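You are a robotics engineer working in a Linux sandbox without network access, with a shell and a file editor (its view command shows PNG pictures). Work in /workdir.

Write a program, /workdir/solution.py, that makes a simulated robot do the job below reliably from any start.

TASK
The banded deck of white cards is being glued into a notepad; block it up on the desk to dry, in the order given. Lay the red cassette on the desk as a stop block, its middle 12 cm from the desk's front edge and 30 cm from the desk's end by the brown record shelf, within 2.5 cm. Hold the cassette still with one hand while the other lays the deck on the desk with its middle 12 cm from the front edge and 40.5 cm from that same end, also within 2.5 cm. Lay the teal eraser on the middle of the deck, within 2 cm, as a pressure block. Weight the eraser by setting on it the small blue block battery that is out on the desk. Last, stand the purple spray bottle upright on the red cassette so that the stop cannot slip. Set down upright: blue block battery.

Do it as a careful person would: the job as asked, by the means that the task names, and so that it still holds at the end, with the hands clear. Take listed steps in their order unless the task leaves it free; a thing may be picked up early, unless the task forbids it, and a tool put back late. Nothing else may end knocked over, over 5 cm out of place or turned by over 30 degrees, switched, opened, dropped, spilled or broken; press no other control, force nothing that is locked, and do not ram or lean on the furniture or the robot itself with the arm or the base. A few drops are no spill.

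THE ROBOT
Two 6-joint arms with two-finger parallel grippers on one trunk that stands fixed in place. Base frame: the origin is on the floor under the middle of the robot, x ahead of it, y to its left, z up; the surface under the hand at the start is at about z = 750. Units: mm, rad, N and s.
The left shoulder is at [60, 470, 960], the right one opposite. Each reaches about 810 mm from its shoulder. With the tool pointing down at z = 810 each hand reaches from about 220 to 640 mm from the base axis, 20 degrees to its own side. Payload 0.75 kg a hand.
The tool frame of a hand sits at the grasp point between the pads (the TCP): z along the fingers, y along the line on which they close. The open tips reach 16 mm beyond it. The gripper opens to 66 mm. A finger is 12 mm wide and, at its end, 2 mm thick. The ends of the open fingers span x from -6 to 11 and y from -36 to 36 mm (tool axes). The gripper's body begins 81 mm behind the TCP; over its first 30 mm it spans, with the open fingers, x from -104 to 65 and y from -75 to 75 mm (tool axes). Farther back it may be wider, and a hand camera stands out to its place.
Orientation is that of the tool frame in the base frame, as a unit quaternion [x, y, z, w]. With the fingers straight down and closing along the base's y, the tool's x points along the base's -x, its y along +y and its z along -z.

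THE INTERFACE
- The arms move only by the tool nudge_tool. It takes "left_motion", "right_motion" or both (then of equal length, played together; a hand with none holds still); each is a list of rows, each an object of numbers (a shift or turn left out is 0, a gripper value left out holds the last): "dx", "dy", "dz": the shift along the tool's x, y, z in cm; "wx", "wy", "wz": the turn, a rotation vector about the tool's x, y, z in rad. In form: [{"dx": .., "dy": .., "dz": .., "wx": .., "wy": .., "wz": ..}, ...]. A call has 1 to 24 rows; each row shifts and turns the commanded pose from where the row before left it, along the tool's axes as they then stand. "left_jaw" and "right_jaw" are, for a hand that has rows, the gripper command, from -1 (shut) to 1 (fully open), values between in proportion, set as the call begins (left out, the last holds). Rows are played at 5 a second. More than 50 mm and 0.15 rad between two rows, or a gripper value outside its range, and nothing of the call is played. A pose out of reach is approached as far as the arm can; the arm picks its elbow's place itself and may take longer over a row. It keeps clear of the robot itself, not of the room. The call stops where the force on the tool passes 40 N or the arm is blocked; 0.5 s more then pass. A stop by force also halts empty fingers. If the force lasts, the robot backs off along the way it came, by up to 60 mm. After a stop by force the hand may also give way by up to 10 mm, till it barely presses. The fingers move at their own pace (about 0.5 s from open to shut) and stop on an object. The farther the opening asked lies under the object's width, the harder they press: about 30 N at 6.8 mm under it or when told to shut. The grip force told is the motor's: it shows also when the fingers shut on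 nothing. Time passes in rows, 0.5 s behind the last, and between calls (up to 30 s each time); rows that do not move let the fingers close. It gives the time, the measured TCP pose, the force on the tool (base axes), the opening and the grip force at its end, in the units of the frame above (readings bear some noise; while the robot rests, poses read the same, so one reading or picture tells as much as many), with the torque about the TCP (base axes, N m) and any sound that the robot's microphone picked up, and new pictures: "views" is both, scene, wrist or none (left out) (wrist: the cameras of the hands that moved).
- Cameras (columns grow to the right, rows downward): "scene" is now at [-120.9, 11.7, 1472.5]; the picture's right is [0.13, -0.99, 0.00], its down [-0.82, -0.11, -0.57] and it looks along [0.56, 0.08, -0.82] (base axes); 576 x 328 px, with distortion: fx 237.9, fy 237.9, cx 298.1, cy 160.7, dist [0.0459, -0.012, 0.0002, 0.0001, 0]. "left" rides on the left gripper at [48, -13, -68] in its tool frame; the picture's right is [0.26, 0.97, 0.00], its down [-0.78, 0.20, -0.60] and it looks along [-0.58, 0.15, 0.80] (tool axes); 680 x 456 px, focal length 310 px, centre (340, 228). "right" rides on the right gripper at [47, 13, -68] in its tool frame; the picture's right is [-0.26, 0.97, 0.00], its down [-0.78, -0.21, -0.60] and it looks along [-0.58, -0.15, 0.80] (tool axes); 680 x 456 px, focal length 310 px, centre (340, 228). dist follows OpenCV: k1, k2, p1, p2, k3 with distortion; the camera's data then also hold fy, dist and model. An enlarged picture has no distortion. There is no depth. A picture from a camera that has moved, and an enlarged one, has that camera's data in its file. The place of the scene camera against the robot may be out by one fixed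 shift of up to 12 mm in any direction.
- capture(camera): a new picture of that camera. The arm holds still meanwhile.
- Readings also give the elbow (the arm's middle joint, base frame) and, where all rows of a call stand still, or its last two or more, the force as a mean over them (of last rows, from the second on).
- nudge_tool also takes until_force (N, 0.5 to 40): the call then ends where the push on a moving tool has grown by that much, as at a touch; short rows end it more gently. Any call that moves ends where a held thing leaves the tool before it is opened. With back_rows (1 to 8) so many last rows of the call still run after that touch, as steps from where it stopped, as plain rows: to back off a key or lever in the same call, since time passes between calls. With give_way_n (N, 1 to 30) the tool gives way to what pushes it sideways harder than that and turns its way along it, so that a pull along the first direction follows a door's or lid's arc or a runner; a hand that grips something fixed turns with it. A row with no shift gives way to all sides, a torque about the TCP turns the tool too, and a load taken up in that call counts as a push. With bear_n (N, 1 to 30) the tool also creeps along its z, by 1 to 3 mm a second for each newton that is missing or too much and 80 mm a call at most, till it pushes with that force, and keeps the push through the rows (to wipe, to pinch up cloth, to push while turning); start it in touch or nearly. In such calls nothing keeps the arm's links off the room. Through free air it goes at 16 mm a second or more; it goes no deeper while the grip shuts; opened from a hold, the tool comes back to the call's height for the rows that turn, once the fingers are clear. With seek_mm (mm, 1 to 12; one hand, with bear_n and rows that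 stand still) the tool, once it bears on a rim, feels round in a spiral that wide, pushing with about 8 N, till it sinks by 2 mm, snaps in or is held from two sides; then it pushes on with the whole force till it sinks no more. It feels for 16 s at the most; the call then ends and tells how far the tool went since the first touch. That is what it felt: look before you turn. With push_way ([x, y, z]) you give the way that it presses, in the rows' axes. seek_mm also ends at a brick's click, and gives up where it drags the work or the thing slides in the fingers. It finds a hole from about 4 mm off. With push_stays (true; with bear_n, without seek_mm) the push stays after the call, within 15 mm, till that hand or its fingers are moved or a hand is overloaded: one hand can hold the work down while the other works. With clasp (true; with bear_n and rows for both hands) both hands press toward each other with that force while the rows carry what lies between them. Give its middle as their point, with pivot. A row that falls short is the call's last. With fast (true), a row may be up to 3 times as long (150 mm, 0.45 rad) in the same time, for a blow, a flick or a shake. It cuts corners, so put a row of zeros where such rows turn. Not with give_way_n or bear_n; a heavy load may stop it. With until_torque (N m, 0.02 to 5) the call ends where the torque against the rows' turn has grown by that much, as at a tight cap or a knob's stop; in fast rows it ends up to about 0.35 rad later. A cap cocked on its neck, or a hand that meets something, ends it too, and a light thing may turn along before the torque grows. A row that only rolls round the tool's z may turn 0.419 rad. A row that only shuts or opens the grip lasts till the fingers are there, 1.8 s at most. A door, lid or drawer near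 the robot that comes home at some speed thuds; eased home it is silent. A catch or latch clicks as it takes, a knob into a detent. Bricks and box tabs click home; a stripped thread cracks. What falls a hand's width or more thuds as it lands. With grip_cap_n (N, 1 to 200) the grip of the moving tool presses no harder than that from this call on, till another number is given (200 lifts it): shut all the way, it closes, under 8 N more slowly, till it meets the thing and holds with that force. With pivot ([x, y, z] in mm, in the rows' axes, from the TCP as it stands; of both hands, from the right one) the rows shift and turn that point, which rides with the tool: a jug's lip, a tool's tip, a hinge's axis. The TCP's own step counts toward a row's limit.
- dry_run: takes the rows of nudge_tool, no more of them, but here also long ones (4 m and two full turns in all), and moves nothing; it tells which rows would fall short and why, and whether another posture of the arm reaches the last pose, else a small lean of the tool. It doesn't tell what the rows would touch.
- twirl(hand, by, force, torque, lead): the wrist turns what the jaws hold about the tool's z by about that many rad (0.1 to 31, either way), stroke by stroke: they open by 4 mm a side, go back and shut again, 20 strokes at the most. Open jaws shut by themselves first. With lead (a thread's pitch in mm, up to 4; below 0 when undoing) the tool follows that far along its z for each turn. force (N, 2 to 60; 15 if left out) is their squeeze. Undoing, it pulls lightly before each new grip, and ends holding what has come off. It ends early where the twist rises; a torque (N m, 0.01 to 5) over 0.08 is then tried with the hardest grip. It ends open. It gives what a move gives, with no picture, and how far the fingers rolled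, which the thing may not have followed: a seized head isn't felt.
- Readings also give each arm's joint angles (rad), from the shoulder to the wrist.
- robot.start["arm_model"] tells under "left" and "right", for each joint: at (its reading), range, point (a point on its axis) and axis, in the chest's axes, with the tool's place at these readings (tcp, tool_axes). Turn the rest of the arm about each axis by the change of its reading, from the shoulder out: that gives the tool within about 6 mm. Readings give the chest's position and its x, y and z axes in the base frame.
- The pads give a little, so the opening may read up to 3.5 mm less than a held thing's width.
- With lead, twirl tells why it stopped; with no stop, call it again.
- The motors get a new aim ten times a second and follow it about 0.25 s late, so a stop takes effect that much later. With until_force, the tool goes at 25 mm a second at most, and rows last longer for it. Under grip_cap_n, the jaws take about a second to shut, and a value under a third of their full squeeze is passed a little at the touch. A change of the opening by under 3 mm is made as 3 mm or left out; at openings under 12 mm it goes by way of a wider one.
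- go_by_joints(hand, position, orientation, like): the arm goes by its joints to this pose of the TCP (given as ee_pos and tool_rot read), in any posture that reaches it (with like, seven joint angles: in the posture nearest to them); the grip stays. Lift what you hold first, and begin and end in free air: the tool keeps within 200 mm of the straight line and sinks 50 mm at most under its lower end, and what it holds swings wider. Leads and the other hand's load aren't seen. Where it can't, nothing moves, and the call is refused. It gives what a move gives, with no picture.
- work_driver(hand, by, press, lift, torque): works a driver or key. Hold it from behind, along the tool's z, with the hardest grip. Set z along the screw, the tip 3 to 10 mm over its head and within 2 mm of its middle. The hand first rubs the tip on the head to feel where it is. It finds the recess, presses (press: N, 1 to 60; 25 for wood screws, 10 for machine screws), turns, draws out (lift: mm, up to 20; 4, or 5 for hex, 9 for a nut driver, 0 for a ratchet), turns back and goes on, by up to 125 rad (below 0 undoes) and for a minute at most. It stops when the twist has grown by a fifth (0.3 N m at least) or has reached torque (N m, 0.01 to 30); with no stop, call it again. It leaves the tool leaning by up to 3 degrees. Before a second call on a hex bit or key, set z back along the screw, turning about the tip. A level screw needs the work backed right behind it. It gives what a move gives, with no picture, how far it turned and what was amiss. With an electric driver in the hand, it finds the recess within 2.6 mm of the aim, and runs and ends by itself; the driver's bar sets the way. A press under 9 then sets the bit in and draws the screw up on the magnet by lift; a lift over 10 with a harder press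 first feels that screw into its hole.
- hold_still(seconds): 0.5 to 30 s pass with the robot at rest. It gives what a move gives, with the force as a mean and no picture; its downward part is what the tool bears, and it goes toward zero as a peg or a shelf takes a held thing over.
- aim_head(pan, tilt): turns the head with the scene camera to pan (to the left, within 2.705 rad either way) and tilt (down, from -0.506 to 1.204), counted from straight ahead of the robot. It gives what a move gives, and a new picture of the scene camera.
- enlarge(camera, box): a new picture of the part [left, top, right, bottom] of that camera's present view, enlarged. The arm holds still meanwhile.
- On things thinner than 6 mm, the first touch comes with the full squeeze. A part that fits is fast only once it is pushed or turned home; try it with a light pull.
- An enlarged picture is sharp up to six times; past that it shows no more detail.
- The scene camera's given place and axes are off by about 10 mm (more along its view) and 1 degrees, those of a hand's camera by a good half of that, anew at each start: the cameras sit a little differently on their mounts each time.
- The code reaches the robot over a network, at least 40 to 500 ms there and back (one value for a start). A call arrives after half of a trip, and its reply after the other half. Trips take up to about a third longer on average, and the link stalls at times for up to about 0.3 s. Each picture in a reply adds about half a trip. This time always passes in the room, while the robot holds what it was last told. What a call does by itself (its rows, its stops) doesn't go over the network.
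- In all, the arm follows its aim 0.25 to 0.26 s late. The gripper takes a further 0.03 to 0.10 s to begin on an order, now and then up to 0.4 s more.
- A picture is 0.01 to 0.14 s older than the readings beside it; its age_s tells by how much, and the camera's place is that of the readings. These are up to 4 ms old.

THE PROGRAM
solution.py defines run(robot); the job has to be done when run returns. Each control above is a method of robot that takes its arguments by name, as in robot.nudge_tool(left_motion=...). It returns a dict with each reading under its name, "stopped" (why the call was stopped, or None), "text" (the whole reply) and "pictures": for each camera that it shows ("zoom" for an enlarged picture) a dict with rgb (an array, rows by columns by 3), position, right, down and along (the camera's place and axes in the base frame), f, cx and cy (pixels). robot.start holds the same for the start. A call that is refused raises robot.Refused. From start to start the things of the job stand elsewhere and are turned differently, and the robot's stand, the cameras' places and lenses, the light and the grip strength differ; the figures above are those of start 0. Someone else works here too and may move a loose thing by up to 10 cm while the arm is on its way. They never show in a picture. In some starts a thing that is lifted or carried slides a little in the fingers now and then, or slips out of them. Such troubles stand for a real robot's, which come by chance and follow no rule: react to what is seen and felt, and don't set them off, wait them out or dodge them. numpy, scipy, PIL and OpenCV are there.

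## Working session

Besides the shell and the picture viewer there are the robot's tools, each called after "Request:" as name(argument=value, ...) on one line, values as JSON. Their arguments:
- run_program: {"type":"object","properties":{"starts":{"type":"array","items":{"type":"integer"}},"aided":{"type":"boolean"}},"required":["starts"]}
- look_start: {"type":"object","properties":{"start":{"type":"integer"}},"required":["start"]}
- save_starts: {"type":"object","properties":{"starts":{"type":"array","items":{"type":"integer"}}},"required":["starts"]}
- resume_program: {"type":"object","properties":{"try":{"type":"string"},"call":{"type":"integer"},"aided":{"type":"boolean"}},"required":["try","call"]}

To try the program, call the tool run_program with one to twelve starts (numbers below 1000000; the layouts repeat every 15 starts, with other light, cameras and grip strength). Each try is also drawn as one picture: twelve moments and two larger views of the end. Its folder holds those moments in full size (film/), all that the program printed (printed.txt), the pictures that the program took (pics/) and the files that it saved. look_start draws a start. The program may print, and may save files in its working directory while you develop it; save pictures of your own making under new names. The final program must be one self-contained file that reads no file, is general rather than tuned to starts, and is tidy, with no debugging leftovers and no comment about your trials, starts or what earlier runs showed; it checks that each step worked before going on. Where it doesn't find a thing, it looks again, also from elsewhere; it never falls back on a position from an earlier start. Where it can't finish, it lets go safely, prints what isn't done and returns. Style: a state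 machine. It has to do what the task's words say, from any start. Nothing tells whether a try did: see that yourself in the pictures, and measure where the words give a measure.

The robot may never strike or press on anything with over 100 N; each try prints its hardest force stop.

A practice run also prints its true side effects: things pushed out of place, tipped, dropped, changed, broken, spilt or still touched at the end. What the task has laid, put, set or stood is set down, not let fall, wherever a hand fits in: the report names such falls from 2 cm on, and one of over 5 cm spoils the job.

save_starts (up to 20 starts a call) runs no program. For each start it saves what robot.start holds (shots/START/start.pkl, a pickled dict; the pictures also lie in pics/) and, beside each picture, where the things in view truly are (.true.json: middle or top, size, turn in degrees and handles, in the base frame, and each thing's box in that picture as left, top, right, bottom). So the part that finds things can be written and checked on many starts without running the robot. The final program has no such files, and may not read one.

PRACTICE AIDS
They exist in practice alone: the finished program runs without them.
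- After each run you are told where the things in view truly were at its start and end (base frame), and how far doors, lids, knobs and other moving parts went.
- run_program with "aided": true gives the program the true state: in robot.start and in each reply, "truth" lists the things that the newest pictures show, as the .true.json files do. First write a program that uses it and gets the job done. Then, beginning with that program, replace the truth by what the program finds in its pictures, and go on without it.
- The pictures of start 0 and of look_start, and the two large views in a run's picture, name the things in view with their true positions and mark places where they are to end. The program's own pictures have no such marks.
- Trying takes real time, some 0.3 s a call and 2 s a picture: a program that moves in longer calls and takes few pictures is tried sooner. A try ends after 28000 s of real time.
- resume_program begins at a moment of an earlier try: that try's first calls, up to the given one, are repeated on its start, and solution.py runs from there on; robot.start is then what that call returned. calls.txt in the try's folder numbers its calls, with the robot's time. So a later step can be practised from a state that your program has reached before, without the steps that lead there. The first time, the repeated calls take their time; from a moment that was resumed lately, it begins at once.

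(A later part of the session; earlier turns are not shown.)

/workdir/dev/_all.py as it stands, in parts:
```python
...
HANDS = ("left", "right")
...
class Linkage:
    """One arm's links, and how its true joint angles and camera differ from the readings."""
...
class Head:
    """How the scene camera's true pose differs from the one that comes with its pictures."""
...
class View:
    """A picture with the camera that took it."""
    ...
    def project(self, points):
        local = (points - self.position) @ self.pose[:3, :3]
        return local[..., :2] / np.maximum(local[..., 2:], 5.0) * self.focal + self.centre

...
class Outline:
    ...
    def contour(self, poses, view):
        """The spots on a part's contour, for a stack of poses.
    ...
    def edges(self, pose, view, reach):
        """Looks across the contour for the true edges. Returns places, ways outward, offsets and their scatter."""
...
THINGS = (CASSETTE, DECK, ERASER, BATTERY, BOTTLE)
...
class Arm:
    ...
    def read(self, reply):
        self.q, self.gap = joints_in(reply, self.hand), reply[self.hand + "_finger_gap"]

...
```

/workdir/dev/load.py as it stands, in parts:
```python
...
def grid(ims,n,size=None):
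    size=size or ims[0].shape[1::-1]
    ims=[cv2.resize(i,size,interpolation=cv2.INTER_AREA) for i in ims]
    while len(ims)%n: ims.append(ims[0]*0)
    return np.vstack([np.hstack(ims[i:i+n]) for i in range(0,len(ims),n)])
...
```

```bash
cd /workdir && grep -v "view \|    find" runs/006_start3/dbg.txt | head -135 | cut -c1-190
```

```text
   1.2 #1   gap left 66.0 66.0 (314.9 161.1 1057.0 y179.8 t0.8)
   5.0 #2   travel left (200.0 420.0 1100.0 y151.4 t0.0) err [-1.   1.2  0.9] q [ 0.33 -0.7   2.02  0.01  1.8  -0.16] gap 66.0
   6.2 #3   gap right 66.0 66.0 (391.7 -145.7 976.6 y-179.9 t0.8)
  10.9 #4   travel right (250.0 -450.0 1080.0 y-151.4 t0.0) err [-2.  -0.1  1.6] q [ 0.09 -0.57  2.02  0.01  1.68 -0.4 ] gap 66.0
  12.0 #6 search cassette [0] True (352.8 146.5 750.1 y-90.3 t0.0) true(332.0 147.0 750 y-90 t0) sup 0.81 shown 1.00
  12.0 #6 search deck [0] True (321.7 -212.9 750.1 y-90.4 t0.0) true(304.0 -210.0 750 y-90 t0) sup 0.87 shown 1.00
  12.0 #6 search eraser [0] True (493.0 -166.7 750.0 y-94.9 t0.0) true(474.0 -163.0 750 y-90 t0) sup 0.87 shown 1.00
  12.0 #6 search battery [0] True (501.1 55.3 750.0 y88.5 t0.0) true(478.0 57.0 750 y88 t0) sup 0.81 shown 1.00
  12.0 #6 search bottle [0] True (459.9 220.3 749.9 y-54.7 t0.0) true(439.2 220.8 750 y-49 t0) sup 0.80 shown 1.00
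  82.7 #27   travel left (200.0 420.0 1100.0 y151.4 t0.0) err [-4.5 -1.8  2. ] q [ 0.36 -0.71  2.03  0.    1.8  -0.13] gap 66.0
 136.9 #46   travel right (250.0 -450.0 1080.0 y-151.4 t0.0) err [-1.5 -0.9  1.2] q [ 0.1  -0.57  2.02  0.    1.68 -0.39] gap 66.0
 136.9 #47 calibrated 18 [255, 462, 297] 8.3s
 136.9 #47     [-2.9 19.3 -5.2  0.4  0.2 -0.6]
 136.9 #47     [-1.3 -1.1  1.1  3.8  0.1 -1.8  0.4 -1.2 -5.3  7.  20.4  0.4  0.3  0. ]
 136.9 #47     [ 0.2 -0.1 -0.4 -0.7  0.4  4.1 -0.2  0.1 -2.2 -1.5 -2.4 -0.1  0.   0.1]
 136.9 #47 corner True 239.0 348.0 750.0 true [245.0, 350.0]
 136.9 #47 search cassette [17] True (335.7 144.5 749.9 y-89.7 t0.0) true(332.0 147.0 750 y-90 t0) sup 0.80 shown 1.00
 136.9 #47 search deck [17] True (308.7 -213.4 750.1 y-89.8 t0.0) true(304.0 -210.0 750 y-90 t0) sup 0.87 shown 1.00
 136.9 #47 search eraser [17] True (480.0 -166.6 750.0 y-94.2 t0.0) true(474.0 -163.0 750 y-90 t0) sup 0.87 shown 1.00
 136.9 #47 search battery [17] True (485.1 55.1 750.0 y91.8 t0.0) true(478.0 57.0 750 y88 t0) sup 0.82 shown 1.00
 136.9 #47 search bottle [17] True (439.4 218.7 749.9 y-53.8 t0.0) true(439.2 220.8 750 y-49 t0) sup 0.79 shown 1.00
 136.9 #47 corner True 252.0 345.0 754.0 true [245.0, 350.0]
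 136.9 #47 PLAN cassette left (335.7 147.8 771.9 y-89.7 t0.0) -> (372.0 48.3 772.0 y-90.0 t0.0) 64
 151.3 #48   gap left 66.0 66.0 (187.2 411.0 1104.1 y150.3 t4.2)
 157.8 #50   travel left (335.9 112.8 856.9 y-89.7 t0.0) err [ 1.3  2.1 -6.9] q [ 0.93  0.5   1.6  -0.06  1.07  2.51] gap 66.0
 158.9 #52 refit cassette [19] True (332.5 143.4 754.0 y-89.6 t0.0) true(332.0 147.0 750 y-90 t0) sup 0.90 shown 1.00
 161.0 #53   glide left (332.5 146.7 801.0 y-89.6 t0.0) err [ 1.  -1.  -0.9] [ 0.1 -0.2 -0.3] dq [ 1.  6. -7. -4.  2. 10.] F [3.9, -5.4, 3.7] gap 66.0
 162.0 #54 refit cassette [20] True (332.8 142.9 754.4 y-89.7 t0.0) true(332.0 147.0 750 y-90 t0) sup 0.87 shown 0.70
 162.0 #54 refit cassette [19, 20] True (332.7 143.3 754.2 y-89.7 t0.1) true(332.0 147.0 750 y-90 t0) sup 0.94 shown 1.70
 162.0 #54 PICK_UP cassette
 164.7 #55   glide left (321.2 146.6 790.5 y-89.7 t12.0) err [-0.7  1.6 -0.2] [-0.3 -0.2  0.3] dq [ -2.  -1.   1.   6.   5. -11.] F [9.4, -12.8, -6.9] gap 66.0
 166.1 #56   glide left (321.2 146.6 790.5 y-89.7 t12.0) err [-0.7  0.1 -0.1] [-0.1 -0.  -0.2] dq [ 1. -1.  1.  1.  0.  3.] F [-2.0, 5.2, -4.8] gap 66.0
 167.8 #57   glide left (323.7 146.6 778.7 y-89.7 t12.0) err [ 0.6 -0.1  1.8] [ 0.4  0.1 -0. ] dq [  1.  -5.   3. -10.  -3.   9.] F [-7.3, 9.7, 4.4] gap 66.0
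 169.2 #58   glide left (323.7 146.6 778.7 y-89.7 t12.0) err [ 0.6 -0.3 -0.2] [ 0.  0. -0.] dq [-1.  2. -2. -1. -1. -0.] F [-8.4, 12.4, 3.4] gap 66.0
 170.8 #59   glide left (332.2 146.7 778.7 y-89.7 t12.0) err [-1.6 -0.5 -0.2] [0.  0.2 0.1] dq [ 3. -2.  5.  0. -6.  2.] F [-10.0, 12.7, 4.2] gap 66.0
 173.8 #60   glide left (338.6 146.7 772.2 y-89.7 t0.1) err [0.4 0.  0. ] [-0.2 -0.2 -0.3] dq [-1.  3. -6.  0.  9.  5.] F [-9.9, 11.4, 3.1] gap 66.0
 175.2 #61   gap left 0 62.4 (339.4 146.2 772.7 y-89.4 t0.2)
 177.0 #62   glide left (339.4 146.2 792.5 y-89.4 t0.2) err [-1.4  1.3 -4.3] [-0.4 -0.3  0.1] dq [-1.  9.  2.  4. -3. -5.] F [-1.8, 2.8, -10.7] gap 62.4
 178.0 #63 load cassette [-0.5 -0.6 -0.4 -0.3 -0.7 -0. ] (337.8 144.2 770.2 y-89.4 t1.0) true(337.0 148.0 765 y-90 t1) gap 62.4
 180.9 #64   travel left (372.5 47.6 792.5 y-90.0 t0.8) err [0.3 0.2 1.8] q [ 0.96  0.81  1.23 -0.08  1.11  2.54] gap 62.4
 181.9 #65 load cassette [-0.8 -0.6 -0.5 -0.2 -0.9 -0.1] (372.4 45.5 775.7 y-90.5 t0.6) true(371.0 49.0 770 y-91 t1) gap 62.4
 181.9 #65 SET_DOWN
 183.6 #66   glide left (372.5 47.2 779.5 y-89.9 t0.9) err [ 0.1 -0.3  1. ] [ 0.2 -0.1  0. ] dq [ 1. -1. -2. -4.  2.  3.] F [-9.0, 13.0, 3.9] gap 62.4
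 184.9 #67   glide left (372.5 47.2 779.5 y-89.9 t0.9) err [-0.6  0.4 -1.6] [-0.2 -0.2 -0.2] dq [ 0.  4. -2.  0.  2.  4.] F [-3.7, 2.8, 3.5] gap 62.4
 186.4 #68   glide left (372.5 47.2 779.5 y-89.9 t0.9) err [ 0.8  1.1 -1.6] [-0.3 -0.1 -0.3] dq [-4.  4. -2.  3.  1.  1.] F [10.4, -15.4, -6.1] gap 62.4
 187.8 #69   glide left (372.5 47.2 773.5 y-89.9 t0.9) err [-1.6 -1.2  1.7] [-0.1 -0.   0.4] dq [ 3. -2. -3.  1.  6. -3.] F [-2.5, 6.1, 4.3] gap 62.4
 189.2 #70   pressed left (371.6 45.0 773.6 y-90.3 t0.8) F [-4.1, 7.4, 8.5] gap 62.4
 190.4 #71   gap left 66.0 66.0 (371.8 44.7 771.0 y-90.3 t0.7)
 192.6 #72   glide left (371.6 44.4 800.0 y-90.3 t0.7) err [-1.   2.4 -6.6] [-0.5 -0.8  0.1] dq [-1. 13. -1. -1.  3. -1.] F [-2.5, 3.4, -8.7] gap 66.0
 193.8 #73   gap left 66.0 66.0 (371.0 46.3 793.9 y-90.3 t1.2)
 197.1 #75   glide left (370.9 11.0 857.0 y-90.4 t0.0) err [0.8 0.4 5.8] [ 0.3  0.3 -0.1] dq [ -1. -13.   4.  -2.   0.   2.] F [-15.1, 24.3, -2.1] gap 66.0
 198.1 #76 refit cassette [23, 24] True (370.6 42.7 754.3 y-90.2 t0.0) true(370.0 46.0 750 y-90 t0) sup 0.94 shown 1.70
 198.1 #76 HOLD cassette
 212.5 #79   travel left (374.7 69.0 869.0 y-30.2 t20.0) err [-0.   1.4 -3.4] q [ 0.98  0.47  1.63 -0.28  0.74 -2.54] gap 66.0
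 213.5 #80 refit cassette [25] True (370.5 43.2 754.4 y-90.1 t0.0) true(370.0 46.0 750 y-90 t0) sup 0.89 shown 0.99
 215.0 #81   gap left 30.0 29.9 (374.6 70.5 866.3 y-29.9 t20.0)
 217.4 #82   glide left (371.2 71.4 787.3 y-30.1 t20.0) err [ 0.6 -1.4  3. ] [-0.1  0.1  0.2] dq [-0. -4. -5.  5.  5. -9.] F [-8.4, 10.1, 5.3] gap 29.9
 219.0 #83   glide left (371.2 71.4 779.3 y-30.1 t20.0) err [0.5 0.4 1. ] [-0.   0.5  0.1] dq [ -0.  -5.   8. -12. -10.   9.] F [3.3, -4.5, 5.9] gap 29.9
 221.2 #84   pressed left (373.0 70.4 777.9 y-30.2 t21.1) F [-1.8, 1.1, 10.6] gap 29.9
 221.2 #84 PLAN deck right (308.7 -216.7 772.4 y90.2 t0.0) -> (372.0 -66.1 772.3 y90.0 t0.0) 58
 222.5 #85   gap right 66.0 66.0 (246.6 -452.8 1087.5 y-155.5 t1.7)
 228.7 #87   travel right (308.6 -181.7 857.4 y90.2 t0.0) err [ -3.1   0.1 -11.3] q [0.86 0.31 1.93 0.02 0.94 2.34] gap 66.0
 229.9 #89 refit deck [27] True (306.2 -210.8 753.0 y-89.8 t0.0) true(304.0 -210.0 750 y-90 t0) sup 0.75 shown 1.00
 232.0 #90   glide right (306.2 -214.1 801.5 y90.2 t0.0) err [ 0.2 -0.9  0.7] [ 0.1 -0.1  0.5] dq [-3. -2. -0.  1.  5.  5.] F [0.9, 3.4, 6.6] gap 66.0
 233.0 #91 refit deck [28] True (306.3 -211.6 752.5 y-90.2 t0.0) true(304.0 -210.0 750 y-90 t0) sup 0.72 shown 0.91
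 233.0 #91 refit deck [27, 28] True (306.3 -211.3 752.5 y-90.0 t0.1) true(304.0 -210.0 750 y-90 t0) sup 0.77 shown 1.91
 233.0 #91 PICK_UP deck
 234.9 #92   glide right (306.3 -214.6 785.0 y90.0 t0.1) err [-1.9 -0.4 -0.8] [-0.   0.1 -0.3] dq [ 2. -2.  8.  2. -8. -4.] F [1.4, 0.5, 5.1] gap 66.0
 236.3 #93   glide right (306.3 -214.6 785.0 y90.0 t0.1) err [1.2 0.2 0.6] [-0.2  0.3  0. ] dq [-3. -2.  1.  2. -6. -4.] F [-8.4, -6.7, 1.7] gap 66.0
 237.7 #94   glide right (306.3 -214.6 785.0 y90.0 t0.1) err [-0.3  0.6  0.4] [ 0.1 -0.1 -0.2] dq [ 2.  1. -4. -1.  6.  0.] F [-7.7, -7.7, 3.3] gap 66.0
 239.3 #95   glide right (306.3 -214.6 770.8 y90.0 t0.1) err [ 0.4 -0.9 -0.8] [-0.  -0.3  0.2] dq [ 0.  3. -2. -8.  2. 10.] F [1.9, 2.7, 6.4] gap 66.0
 240.7 #96   gap right 0 56.9 (307.0 -215.2 770.1 y90.0 t0.1)
 242.7 #97   glide right (307.0 -215.2 791.6 y90.0 t0.1) err [ 0.5 -0.1 -0.2] [ 0.1 -0.   0.4] dq [-2.  2. -3.  2.  3.  4.] F [-2.3, -0.9, -9.7] gap 56.9
 243.7 #98 load deck [-0.6  0.   0.7 -0.   0.   0. ] (307.6 -211.5 773.8 y-90.4 t0.0) true(306.0 -210.0 772 y-90 t0) gap 56.9
 247.6 #99   travel right (372.0 -66.7 791.6 y90.0 t0.0) err [-3.2 -1.1 -1.8] q [0.92 0.76 1.35 0.   1.05 2.42] gap 56.9
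 248.7 #100 load deck [-0.6  0.   0.7 -0.   0.   0. ] (368.3 -63.0 772.2 y-89.6 t0.6) true(367.0 -62.0 769 y-90 t1) gap 56.9
 248.7 #100 refit cassette [30] False (370.5 43.2 754.4 y-90.1 t0.0) true(372.0 44.0 750 y-91 t0) sup 0.00 shown 0.00
 248.7 #101 SET_DOWN
 250.5 #102   glide right (372.0 -66.7 778.6 y90.0 t0.0) err [ 1.5 -1.  -0.9] [ 0.2 -0.4  0. ] dq [ -3.   7. -10.  -2.  10.  -2.] F [-9.7, -11.6, 4.4] gap 56.9
 251.9 #103   glide right (372.0 -66.7 778.6 y90.0 t0.0) err [-1.8 -1.6 -4.8] [ 0.4 -0.1  0.1] dq [-1.  5.  9.  5. -9. -2.] F [12.1, 15.3, -6.8] gap 56.9
 253.3 #104   glide right (372.0 -66.7 778.6 y90.0 t0.0) err [0.7 0.4 0.3] [-0.1 -0.1  0.1] dq [ 0.  2. -5. -2.  3.  2.] F [1.1, 2.1, -8.0] gap 56.9
 255.0 #105   glide right (372.0 -66.7 772.6 y90.0 t0.0) err [0.3 1.  3.7] [-0.2  0.5 -0.4] dq [ 0. -9.  4.  2. -4. -9.] F [2.0, 2.4, 4.9] gap 56.9
 256.4 #106   pressed right (372.3 -65.0 771.3 y90.4 t0.7) F [1.1, 0.7, 4.7] gap 56.9
 257.8 #107   gap right 66.0 66.0 (372.1 -65.3 770.3 y90.4 t0.5)
 260.2 #108   glide right (372.0 -65.6 800.5 y90.4 t0.5) err [ 0.2 -0.4 -2.4] [ 0.  0. -0.] dq [-1.  4.  2.  0. -6. -1.] F [-0.3, 0.0, -8.5] gap 66.0
 261.4 #109   gap right 66.0 66.0 (372.2 -66.0 798.0 y90.4 t0.5)
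 264.7 #111   glide right (372.2 -29.2 857.3 y90.4 t0.0) err [ 0.8 -0.   3.6] [-0.1  0.4  0.2] dq [-2. -8.  2.  2. -1.  2.] F [-11.7, -17.2, -0.7] gap 66.0
 265.8 #112 refit deck [32, 33] True (371.8 -61.5 751.6 y-89.3 t0.0) true(370.0 -60.0 750 y-89 t0) sup 0.59 shown 1.91
 265.8 #112 RELEASE_HOLD
 269.1 #113   glide left (357.5 79.6 838.6 y-30.2 t21.1) err [ -0.6   1.4 -10.3] [ 0.4 -1.  -0.2] dq [-1. 23. -4. -0. -1.  5.] F [9.5, -13.7, -8.2] gap 29.9
 270.7 #114   gap left 66.0 66.0 (356.5 82.4 828.8 y-30.0 t19.8)
 279.7 #116   travel left (200.0 420.0 1100.0 y151.4 t0.0) err [-0.7  4.5  0.7] q [ 0.31 -0.69  2.03 -0.04  1.79 -0.18] gap 66.0
 286.5 #118   travel right (250.0 -450.0 1080.0 y-151.4 t0.0) err [-3.9 -0.9  3.5] q [ 0.08 -0.57  2.02  0.03  1.68 -0.48] gap 66.0
 286.5 #118 PLAN eraser right (479.8 -169.9 772.7 y85.8 t0.0) -> (371.8 -64.8 781.3 y90.7 t0.0) 22
 287.8 #119   gap right 66.0 66.0 (246.1 -450.9 1083.5 y-151.6 t1.0)
 294.4 #121   travel right (482.3 -135.0 857.7 y85.8 t0.0) err [  0.6   2.7 -10.7] q [0.67 0.8  1.06 0.01 1.3  2.24] gap 66.0
 294.4 #122 search cassette [34] False (370.5 43.2 754.4 y-90.1 t0.0) true(370.0 47.0 750 y-90 t0) sup 0.36 shown 1.00
 295.8 #123 refit eraser [35] True (475.3 -164.8 753.7 y-89.6 t0.0) true(474.0 -163.0 750 y-90 t0) sup 0.76 shown 1.00
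 297.9 #124   glide right (475.4 -168.1 803.2 y90.4 t0.0) err [-2.6 -4.8 -4. ] [ 0.5 -0.5  0.3] dq [-4. -1. 18. -2. -4.  3.] F [15.5, 11.9, -4.3] gap 66.0
 298.9 #125 refit eraser [36] True (476.6 -165.6 753.8 y-89.1 t0.0) true(474.0 -163.0 750 y-90 t0) sup 0.63 shown 1.00
 298.9 #125 refit eraser [35, 36] True (475.6 -165.4 753.8 y-90.7 t0.0) true(474.0 -163.0 750 y-90 t0) sup 0.75 shown 2.00
 298.9 #125 PICK_UP eraser
 300.2 #126   gap right 54 54.1 (472.8 -172.9 799.2 y90.0 t0.7)
 301.8 #127   glide right (475.6 -168.7 787.3 y89.3 t0.0) err [0.7 3.4 6.4] [-0.5  0.6 -0.6] dq [  3. -11.  -2.   4.   1.  -9.] F [-8.6, -6.9, 4.6] gap 54.1
 303.2 #128   glide right (475.6 -168.7 787.3 y89.3 t0.0) err [ 0.7 -2.3 -1.6] [0.2 0.1 0.3] dq [-6.  2.  3.  4. -2. -2.] F [1.8, 1.5, 4.1] gap 54.1
 304.6 #129   glide right (475.6 -168.7 787.3 y89.3 t0.0) err [0.1 1.7 0.2] [-0.1 -0.   0.1] dq [ 3.  2. -4. -2.  1.  7.] F [-7.3, -5.6, -3.1] gap 54.1
 306.2 #130   glide right (475.6 -168.7 772.5 y89.3 t0.0) err [ 0.  -1.5  0.6] [-0.1 -0.2  0.2] dq [-1. -3.  4. -5.  0.  5.] F [-0.1, 1.2, 4.3] gap 54.1
 307.6 #131   glide right (475.6 -168.7 772.5 y89.3 t0.0) err [ 0.9  1.  -0.9] [ 0.1  0.2 -0. ] dq [-1.  6. -8.  4.  2. -3.] F [-13.2, -11.2, 3.6] gap 54.1
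 309.1 #132   glide right (475.6 -168.7 772.5 y89.3 t0.0) err [-3.  -0.5 -3. ] [ 0.4 -0.4 -0.2] dq [ 3.  3.  6. -2.  0.  2.] F [16.4, 11.6, -5.1] gap 54.1
 310.5 #133   gap right 0 21.1 (472.7 -169.2 770.0 y89.5 t0.4)
 312.4 #134   glide right (472.7 -169.2 790.2 y89.5 t0.4) err [-0.1  0.6 -3.2] [ 0.3 -0.2 -0.1] dq [ 1. 11. -9. -0.  5.  0.] F [-0.8, -0.7, -8.7] gap 21.1
 313.4 #135 load eraser [-0.8  0.4  1.4  0.   8.9 -0.9] (473.4 -164.9 770.6 y-91.5 t8.4) true(471.0 -162.0 768 y-92 t0) gap 21.1
 317.2 #136   travel right (371.4 -62.9 791.8 y91.6 t8.9) err [ 2.2 -1.3  3.2] q [ 0.95  0.84  1.18 -0.1   1.25  2.46] gap 20.8
 318.1 #137 load eraser [-1.1  0.   1.9 -0.   8.7 -2. ] (373.9 -62.4 777.7 y-90.2 t1.0) true(372.0 -59.0 771 y-90 t8) gap 20.8
 318.1 #137 refit deck [38] False (371.8 -61.5 751.6 y-89.3 t0.0) true(370.0 -60.0 750 y-89 t0) sup 0.22 shown 0.27
 318.1 #138 search cassette [39] False (370.5 43.2 754.4 y-90.1 t0.0) true(370.0 47.0 750 y-90 t0) sup 0.31 shown 0.90
 318.1 #138 SET_DOWN
 320.1 #139   glide right (371.8 -63.4 786.9 y92.7 t8.7) err [1.  0.8 2.5] [-0.2  0.1  0.2] dq [ 0. -2. -5. -2.  4.  4.] F [-3.0, -3.9, 4.1] gap 20.8
 321.6 #140   glide right (371.8 -63.4 786.9 y92.7 t8.7) err [ 0.3 -1.2 -1.6] [ 0.4 -0.2  0.2] dq [-3.  5. -3.  3.  4. -1.] F [1.5, 3.1, 4.7] gap 20.8
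 323.0 #141   glide right (371.8 -63.4 786.9 y92.7 t8.7) err [-0.7 -1.2 -2.1] [ 0.2 -0.4 -0.1] dq [ 0.  5. -1. -1.  4. -1.] F [11.4, 13.9, -3.9] gap 20.8
 324.4 #142   glide right (371.8 -63.4 780.9 y92.7 t8.7) err [0.1 0.1 3.4] [-0.1  0.1 -0.2] dq [ 0. -8.  2. -1.  2. -4.] F [0.3, 0.4, 7.1] gap 20.8
 325.8 #143   pressed right (372.2 -62.9 784.2 y92.9 t8.5) F [-3.2, -4.6, 7.3] gap 20.8
 327.2 #144   gap right 54 53.8 (372.2 -62.9 782.6 y92.9 t8.5)
 329.6 #145   glide right (371.9 -58.4 813.0 y92.9 t8.5) err [-0.8  0.1 -5.6] [ 0.4 -0.6  0. ] dq [  2.  17. -12.  -1.   8.   3.] F [-0.6, -0.5, -7.6] gap 53.8
 330.8 #146   gap right 66.0 65.8 (370.5 -57.4 808.4 y92.9 t9.0)
 334.1 #148   glide right (371.6 -29.4 866.3 y91.0 t0.0) err [ 1.7 -2.1  0.4] [-0.1 -0.1  0. ] dq [-4. -3.  4. -3. -1. -2.] F [5.3, 9.1, -4.5] gap 65.8
 335.1 #149 refit eraser [40, 41] True (371.1 -60.7 763.1 y-88.4 t0.0) true(369.0 -58.0 761 y-88 t0) sup 0.55 shown 2.00
 342.0 #151   travel right (250.0 -450.0 1080.0 y-151.4 t0.0) err [-3.8 -2.7  1.5] q [ 0.06 -0.57  2.03  0.04  1.68 -0.5 ] gap 65.8
 342.0 #151 PLAN battery left (485.0 55.0 792.0 y-178.2 t20.0) -> (371.0 -60.7 813.2 y-178.4 t20.0) 26
 343.3 #152   gap left 66.0 66.0 (196.3 425.3 1099.9 y151.2 t1.9)
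 350.1 #154   travel left (423.1 53.1 859.9 y-178.2 t20.0) err [  1.1   1.4 -10.7] q [ 0.98  0.71  1.26 -0.4   1.04  1.16] gap 66.0
 351.2 #156 refit battery [43] True (480.5 54.7 753.5 y87.7 t0.0) true(478.0 57.0 750 y88 t0) sup 0.80 shown 1.00
 353.1 #157   glide left (463.9 55.4 836.7 y177.7 t20.0) err [-0.5  0.6 -1.4] [-0.3 -0.  -0.4] dq [ 1.  2.  2. -5.  0. 12.] F [-14.8, 17.8, 2.3] gap 66.0
 354.1 #158 refit battery [44] True (480.6 53.9 754.0 y89.1 t0.0) true(478.0 57.0 750 y88 t0) sup 0.86 shown 1.00
 354.1 #158 refit battery [43, 44] True (480.6 54.1 753.9 y90.7 t0.0) true(478.0 57.0 750 y88 t0) sup 0.85 shown 2.00
```

```bash
cd /workdir && cat >> dev/load.py <<'E'
def run_log(path):
    L=pickle.load(open(glob.glob(f'/workdir/runs/{path}*/log.pkl')[0],'rb')); K={h:Linkage(h,L['start']) for h in HANDS}; K['zoom']=Head()
    for c in K: K[c].error=L['errors'][c]
    class Lazy(dict):
        def __missing__(s,i):
            d=L['views'][i]; v=View(dict(rgb=cv2.imdecode(d['rgb'],1),f=d['f'],cx=d['c'][0]+.5,cy=d['c'][1]+.5),K[d['who']],d['reading'],d['gap']); v.index=i; v.who=d['who']; v.truth=d['truth']; s[i]=v; return v
    return L,K,Lazy()
BY={t.name:t for t in THINGS}
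def full(v,th=None,P=None,size=(510,342)):
    im=np.clip(v.balanced*210,0,255).astype(np.uint8).copy(); im[v.hidden>0]//=2
    if P is not None:
        _,spot,pl,out=th.outline.contour(P[None],v)
        for p in v.project(pl): cv2.circle(im,tuple(np.round(np.clip(p,-1e4,1e4)*8).astype(int)),14,(0,255,0),-1,cv2.LINE_AA,3)
        pl,out,off,sc=th.outline.edges(P,v,3)
        for p in v.project(pl+out*off[:,None]): cv2.circle(im,tuple(np.round(p*8).astype(int)),10,(255,0,255),-1,cv2.LINE_AA,3)
    cv2.putText(im,str(v.index),(5,25),0,.8,(255,255,0),2)
    return cv2.resize(im,size,interpolation=cv2.INTER_AREA)
E
cat > dev/show.py <<'E'
# show.py RUN i j:thing ...   pictures with the last fit that used them
exec(open('/workdir/dev/load.py').read())
L,K,V=run_log(sys.argv[1]); ims=[]
for a in sys.argv[2:]:
    i,_,n=a.partition(':'); i=int(i)
    f=[f for f in L['fits'] if i in f[2] and (not n or f[1].startswith(n))]
    ims.append(full(V[i],BY[f[-1][1]],f[-1][3]) if f else full(V[i]))
cv2.imwrite('view/w.png',grid(ims,min(3,len(ims)))[...,::-1])
E
grep -v "view \|    find" runs/006_start3/dbg.txt | sed -n '136,175p' | grep -v glide | cut -c1-190; rm -f view/w.png; python3 dev/show.py 006_start3 22:c 29:d 37:e 38:e 45:b 46:b 52 53 34:c
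```

```text
 354.1 #158 PICK_UP battery
 355.6 #159   gap left 58 58.0 (464.2 53.3 835.7 y178.1 t20.0)
 366.3 #166   gap left 0 25.5 (478.3 52.8 789.9 y-179.8 t19.6)
 369.7 #168 load battery [-0.3 -1.6  2.7  0.   0.7 -0.1] (478.3 54.6 779.7 y90.1 t0.7) true(476.0 58.0 776 y89 t1) gap 25.5
 373.6 #169   travel left (369.3 -60.9 820.5 y-178.6 t20.0) err [ 3.2 -1.3  6.5] q [ 1.17  1.07  0.65 -0.41  1.31  1.27] gap 25.5
 374.6 #170 load battery [-0.4 -1.2  3.1  0.7  1.  -0.4] (374.1 -62.2 792.0 y91.2 t0.6) true(373.0 -58.0 787 y90 t1) gap 25.5
 374.6 #170 refit eraser [46] True (371.3 -61.9 764.1 y-88.4 t0.0) true(369.0 -58.0 761 y-88 t0) sup 0.85 shown 0.55
 374.6 #170 SET_DOWN
 382.2 #175   pressed left (369.5 -62.6 812.2 y-178.3 t21.0) F [6.1, -14.4, 7.5] gap 25.5
 383.6 #176   gap left 58 58.5 (368.7 -60.4 806.3 y-178.5 t20.7)
 388.0 #178   gap left 66.0 66.0 (352.1 -62.6 847.5 y-178.7 t20.8)
 392.1 #181 refit battery [47, 48] True (371.4 -62.0 777.4 y90.0 t0.0) true(370.0 -58.0 773 y91 t0) sup 0.70 shown 2.00
 399.6 #183   travel left (200.0 420.0 1100.0 y151.4 t0.0) err [-1.4  5.   1.9] q [ 0.3  -0.7   2.03 -0.04  1.79 -0.19] gap 66.0
 399.6 #183 PLAN bottle left (441.0 216.5 961.9 y126.2 t10.0) -> (370.5 40.6 971.9 y89.9 t10.0) 24
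 400.9 #184   gap left 66.0 66.0 (198.4 425.1 1101.3 y151.5 t2.3)
 404.7 #185   travel left (411.9 256.2 1039.6 y126.2 t10.0) err [-1.  -0.9 -6.9] q [ 0.54  0.1   1.56  0.01  1.36 -0.4 ] gap 66.0
 405.9 #187 refit bottle [50] True (440.1 217.6 754.3 y-47.8 t0.0) true(439.2 220.8 750 y-49 t0) sup 0.69 shown 0.97
 408.8 #189 refit bottle [51] False (440.1 217.6 754.3 y-47.8 t0.0) true(439.2 220.8 750 y-49 t0) sup 0.35 shown 0.44
 410.9 #191 PLAN bottle left (442.1 215.7 962.3 y132.2 t10.0) -> (370.5 40.6 971.9 y89.9 t10.0) 24
 412.3 #192   gap left 66.0 66.0 (430.8 228.2 1058.5 y131.9 t9.6)
 413.7 #193   travel left (409.0 252.1 1040.0 y132.2 t10.0) err [0.3 0.7 1.2] q [ 0.56  0.07  1.57 -0.02  1.34 -0.27] gap 66.0
 414.9 #195 refit bottle [54] True (440.2 217.5 754.2 y-49.3 t0.0) true(439.2 220.8 750 y-49 t0) sup 0.71 shown 0.93
 418.0 #197 refit bottle [55] False (440.2 217.5 754.2 y-49.3 t0.0) true(439.2 220.8 750 y-49 t0) sup 0.29 shown 0.52
```

View /workdir/view/w.png

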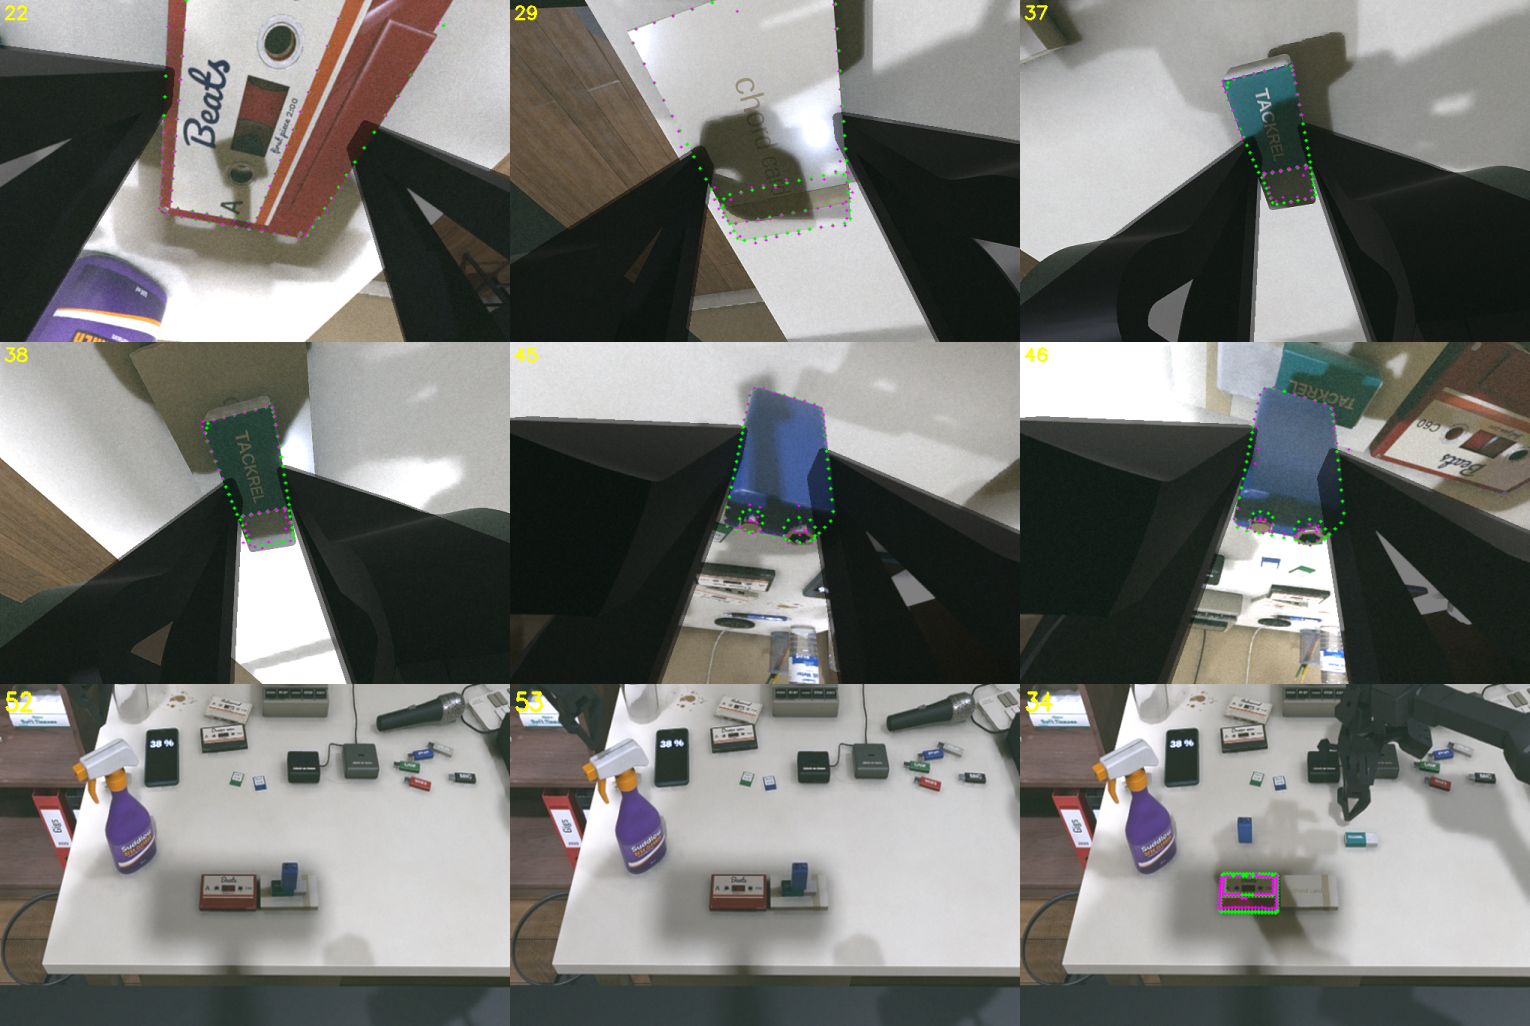

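```bash
cd /workdir && wc -l src/*.py dev/*.py && cat src/00_head.py src/10_geometry.py
```

```text
    22 src/00_head.py
   200 src/10_geometry.py
   231 src/20_view.py
   229 src/30_things.py
   179 src/40_arm.py
   141 src/50_desk.py
   483 src/60_job.py
  1485 dev/_all.py
    82 dev/ba.py
    37 dev/base.py
    39 dev/dims.py
    56 dev/fing.py
    27 dev/kin.py
    56 dev/load.py
    86 dev/rec.py
     8 dev/show.py
    18 dev/tfind.py
    45 dev/tplan.py
    24 dev/util.py
  3448 total
"""Blocks up a glued deck of cards on the desk: stop block, deck, pressure block and weights.

Units are mm, rad and N. Poses are 4 x 4 matrices in the robot's base frame.
"""
import copy
import itertools
import math
from dataclasses import dataclass
from enum import Enum, auto

import cv2
import numpy as np
from scipy.ndimage import maximum_filter
from scipy.optimize import least_squares
from scipy.spatial import ConvexHull
from scipy.spatial.transform import Rotation


class Setback(Exception):
    """A step did not work out; the job looks at the desk again and retries."""


# ---------------------------------------------------------------- geometry

X, Y, Z = 0, 1, 2


def turn(axis, angle):
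    """Pose (or stack of poses) that turns about a coordinate axis."""
    angle = np.asarray(angle, float)
    pose = np.tile(np.eye(4), angle.shape + (1, 1))
    a, b = (axis + 1) % 3, (axis + 2) % 3
    pose[..., a, a] = pose[..., b, b] = np.cos(angle)
    pose[..., b, a] = np.sin(angle)
    pose[..., a, b] = -np.sin(angle)
    return pose


def shift(x=0.0, y=0.0, z=0.0):
    """Pose (or stack of poses) that only shifts."""
    offset = np.stack(np.broadcast_arrays(x, y, z), -1)
    pose = np.tile(np.eye(4), offset.shape[:-1] + (1, 1))
    pose[..., :3, 3] = offset
    return pose


def twist(step):
    """Pose from a shift and a rotation vector, six numbers in all."""
    pose = shift(*step[:3])
    pose[:3, :3] = Rotation.from_rotvec(step[3:]).as_matrix()
    return pose


def between(start, end):
    """The six numbers that lead from one pose to another, along the first one's axes."""
    step = np.linalg.solve(start, end)
    return np.r_[step[:3, 3], Rotation.from_matrix(step[:3, :3]).as_rotvec()]


def sweep(start, end, spin=0.0, count=20):
    """Poses along the straight line between two poses; spin is a part of the turn, taken about the vertical."""
    share = np.linspace(0, 1, count)
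    rest = between(start, turn(Z, -spin) @ end)[3:]
    poses = turn(Z, spin * share) @ start
    poses[:, :3, :3] = poses[:, :3, :3] @ Rotation.from_rotvec(share[:, None] * rest).as_matrix()
    poses[:, :3, 3] = np.linspace(start[:3, 3], end[:3, 3], count)
    return poses


def apply(pose, points):
    """Points carried by a pose (or by each of a stack of poses)."""
    return np.asarray(points, float) @ np.swapaxes(pose[..., :3, :3], -1, -2) + pose[..., None, :3, 3]


def yaw_of(pose):
    return math.atan2(pose[1, 0], pose[0, 0])


def upright(pose):
    """The level pose with the same origin and heading."""
    return shift(*pose[:3, 3]) @ turn(Z, yaw_of(pose))


def wrap(angle, period=2 * math.pi):
    return (angle + period / 2) % period - period / 2


def unit(vectors):
    return vectors / np.maximum(np.linalg.norm(vectors, axis=-1, keepdims=True), 1e-9)


def block(xs, ys, zs):
    """Corner points of a block."""
    return np.array(list(itertools.product(xs, ys, zs)), float)


@dataclass
class Solid:
    """A block with rounded edges, to keep clear of."""
    pose: np.ndarray
    half: np.ndarray
    radius: float = 0.0

    @classmethod
    def spanning(cls, xs, ys, zs, frame=np.eye(4)):
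        bounds = np.array([xs, ys, zs], float)
        return cls(frame @ shift(*bounds.mean(1)), np.ptp(bounds, axis=1) / 2)

    def corners(self):
        return apply(self.pose, block(*zip(-self.half - 0.8 * self.radius, self.half + 0.8 * self.radius)))

    def distance(self, points):
        outside = np.abs((points - self.pose[:3, 3]) @ self.pose[:3, :3]) - self.half
        beyond = np.maximum(outside, 0)
        return np.sqrt(np.einsum("...i,...i", beyond, beyond)) + np.minimum(outside.max(-1), 0) - self.radius


def clearance(centres, radii, solids, enough=80.0):
    """Least distance from a set of balls (or from each of a stack of sets) to the solids."""
    least = np.full(centres.shape[:-2], enough)
    low, high = centres.reshape(-1, 3).min(0), centres.reshape(-1, 3).max(0)
    for solid in solids:
        corners, reach = solid.corners(), enough + np.max(radii)
        if (corners.max(0) + reach > low).all() and (corners.min(0) - reach < high).all():
            least = np.minimum(least, (solid.distance(centres) - radii).min(-1))
    return least


# ---------------------------------------------------------------- arm kinematics

DESK_HEIGHT = 750.0
HANDS = ("left", "right")
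UPPER_ARM = (60.0, 0.0, 300.0)
FOREARM = 300.0
WRIST_TO_TOOL = 199.7
OPENING = 66.0
TIP = np.array([3.3, 0.0, 15.5])  # middle of the line on which the fingertips meet, tool frame


class Linkage:
    """One arm's links, and how its true joint angles and camera differ from the readings."""

    # joint offsets, sag of shoulder and elbow, camera shift, camera turn
    ERROR_SPREAD = np.r_[np.radians([2, 1.5, 2, 5, 3, 3, 0.6, 0.6]), 8, 8, 12, np.radians([0.7] * 3)]

    def __init__(self, hand, start):
        self.side = 1 if hand == "left" else -1
        self.shoulder = np.add(start["arm_model"][hand]["point"][1], start["chest position"])
        tool = self.frames(joints_in(start, hand))[2]
        self.drawn_mount = np.linalg.solve(tool, camera_pose_in(start["pictures"][hand]))
        self.error = np.zeros(len(self.ERROR_SPREAD))

    def frames(self, q):
        """Poses of elbow, wrist and tool at these joint angles."""
        q = np.moveaxis(np.asarray(q, float), -1, 0)
        elbow = shift(*self.shoulder) @ turn(Z, -self.side * q[0]) @ turn(Y, q[1]) @ shift(*UPPER_ARM)
        wrist = elbow @ turn(Y, q[2]) @ shift(z=FOREARM)
        tool = wrist @ turn(Z, -self.side * q[3]) @ turn(Y, q[4]) @ turn(Z, -self.side * q[5])
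        return elbow, wrist, tool @ shift(z=WRIST_TO_TOOL)

    def solve(self, tool):
        """Joint angles for a tool pose, elbow up; NaN where it is out of reach."""
        wrist = tool[..., :3, 3] - WRIST_TO_TOOL * tool[..., :3, Z] - self.shoulder
        x, y, z = np.moveaxis(wrist, -1, 0)
        upper, crank = np.linalg.norm(UPPER_ARM), math.atan2(UPPER_ARM[0], UPPER_ARM[2])
        with np.errstate(invalid="ignore"):
            bend = np.arccos((x * x + y * y + z * z - upper ** 2 - FOREARM ** 2) / (2 * upper * FOREARM))
            azimuth = np.arctan2(y, x)
            lift = np.arctan2(np.hypot(x, y), z) - crank
            lift -= np.arctan2(FOREARM * np.sin(bend), upper + FOREARM * np.cos(bend))
            rest = turn(Y, -lift - bend - crank) @ turn(Z, -azimuth) @ tool
            return np.stack([-self.side * azimuth, lift, bend + crank,
                             -self.side * np.arctan2(rest[..., 1, 2], rest[..., 0, 2]),
                             np.arccos(np.clip(rest[..., 2, 2], -1, 1)),
                             -self.side * np.arctan2(rest[..., 2, 1], -rest[..., 2, 0])], -1)

    def deviation(self, q):
        """True joint angles less the motors' ones."""
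        forearm = np.sin(q[..., 1] + q[..., 2])
        deviation = np.zeros_like(q) + self.error[:6]
        deviation[..., 1] += self.error[6] * (np.sin(q[..., 1] + 0.2) + forearm) * 0.6
        deviation[..., 2] += self.error[7] * forearm
        return deviation

    def true_tool(self, q):
        return self.frames(q + self.deviation(q))[2]

    def motor_angles(self, tool):
        q = self.solve(tool)
        return q - self.deviation(q - self.deviation(q))

    def mount(self):
        """The camera's pose in the tool frame."""
        return self.drawn_mount @ twist(self.error[8:])

    def camera(self, q):
        return self.true_tool(q) @ self.mount()


class Head:
    """How the scene camera's true pose differs from the one that comes with its pictures."""

    ERROR_SPREAD = np.r_[10, 10, 14, np.radians([1.2] * 3)]

    def __init__(self):
        self.error = np.zeros(len(self.ERROR_SPREAD))

    def camera(self, given):
        return given @ twist(self.error)


def joints_in(reply, hand):
    return np.delete(np.array(reply[hand + "_joint angles"], float), 2)


def camera_pose_in(picture):
    pose = shift(*picture["position"])
    axes = np.column_stack([picture[axis] for axis in ("right", "down", "along")])
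    pose[:3, :3] = Rotation.from_matrix(axes).as_matrix()
    return pose
```

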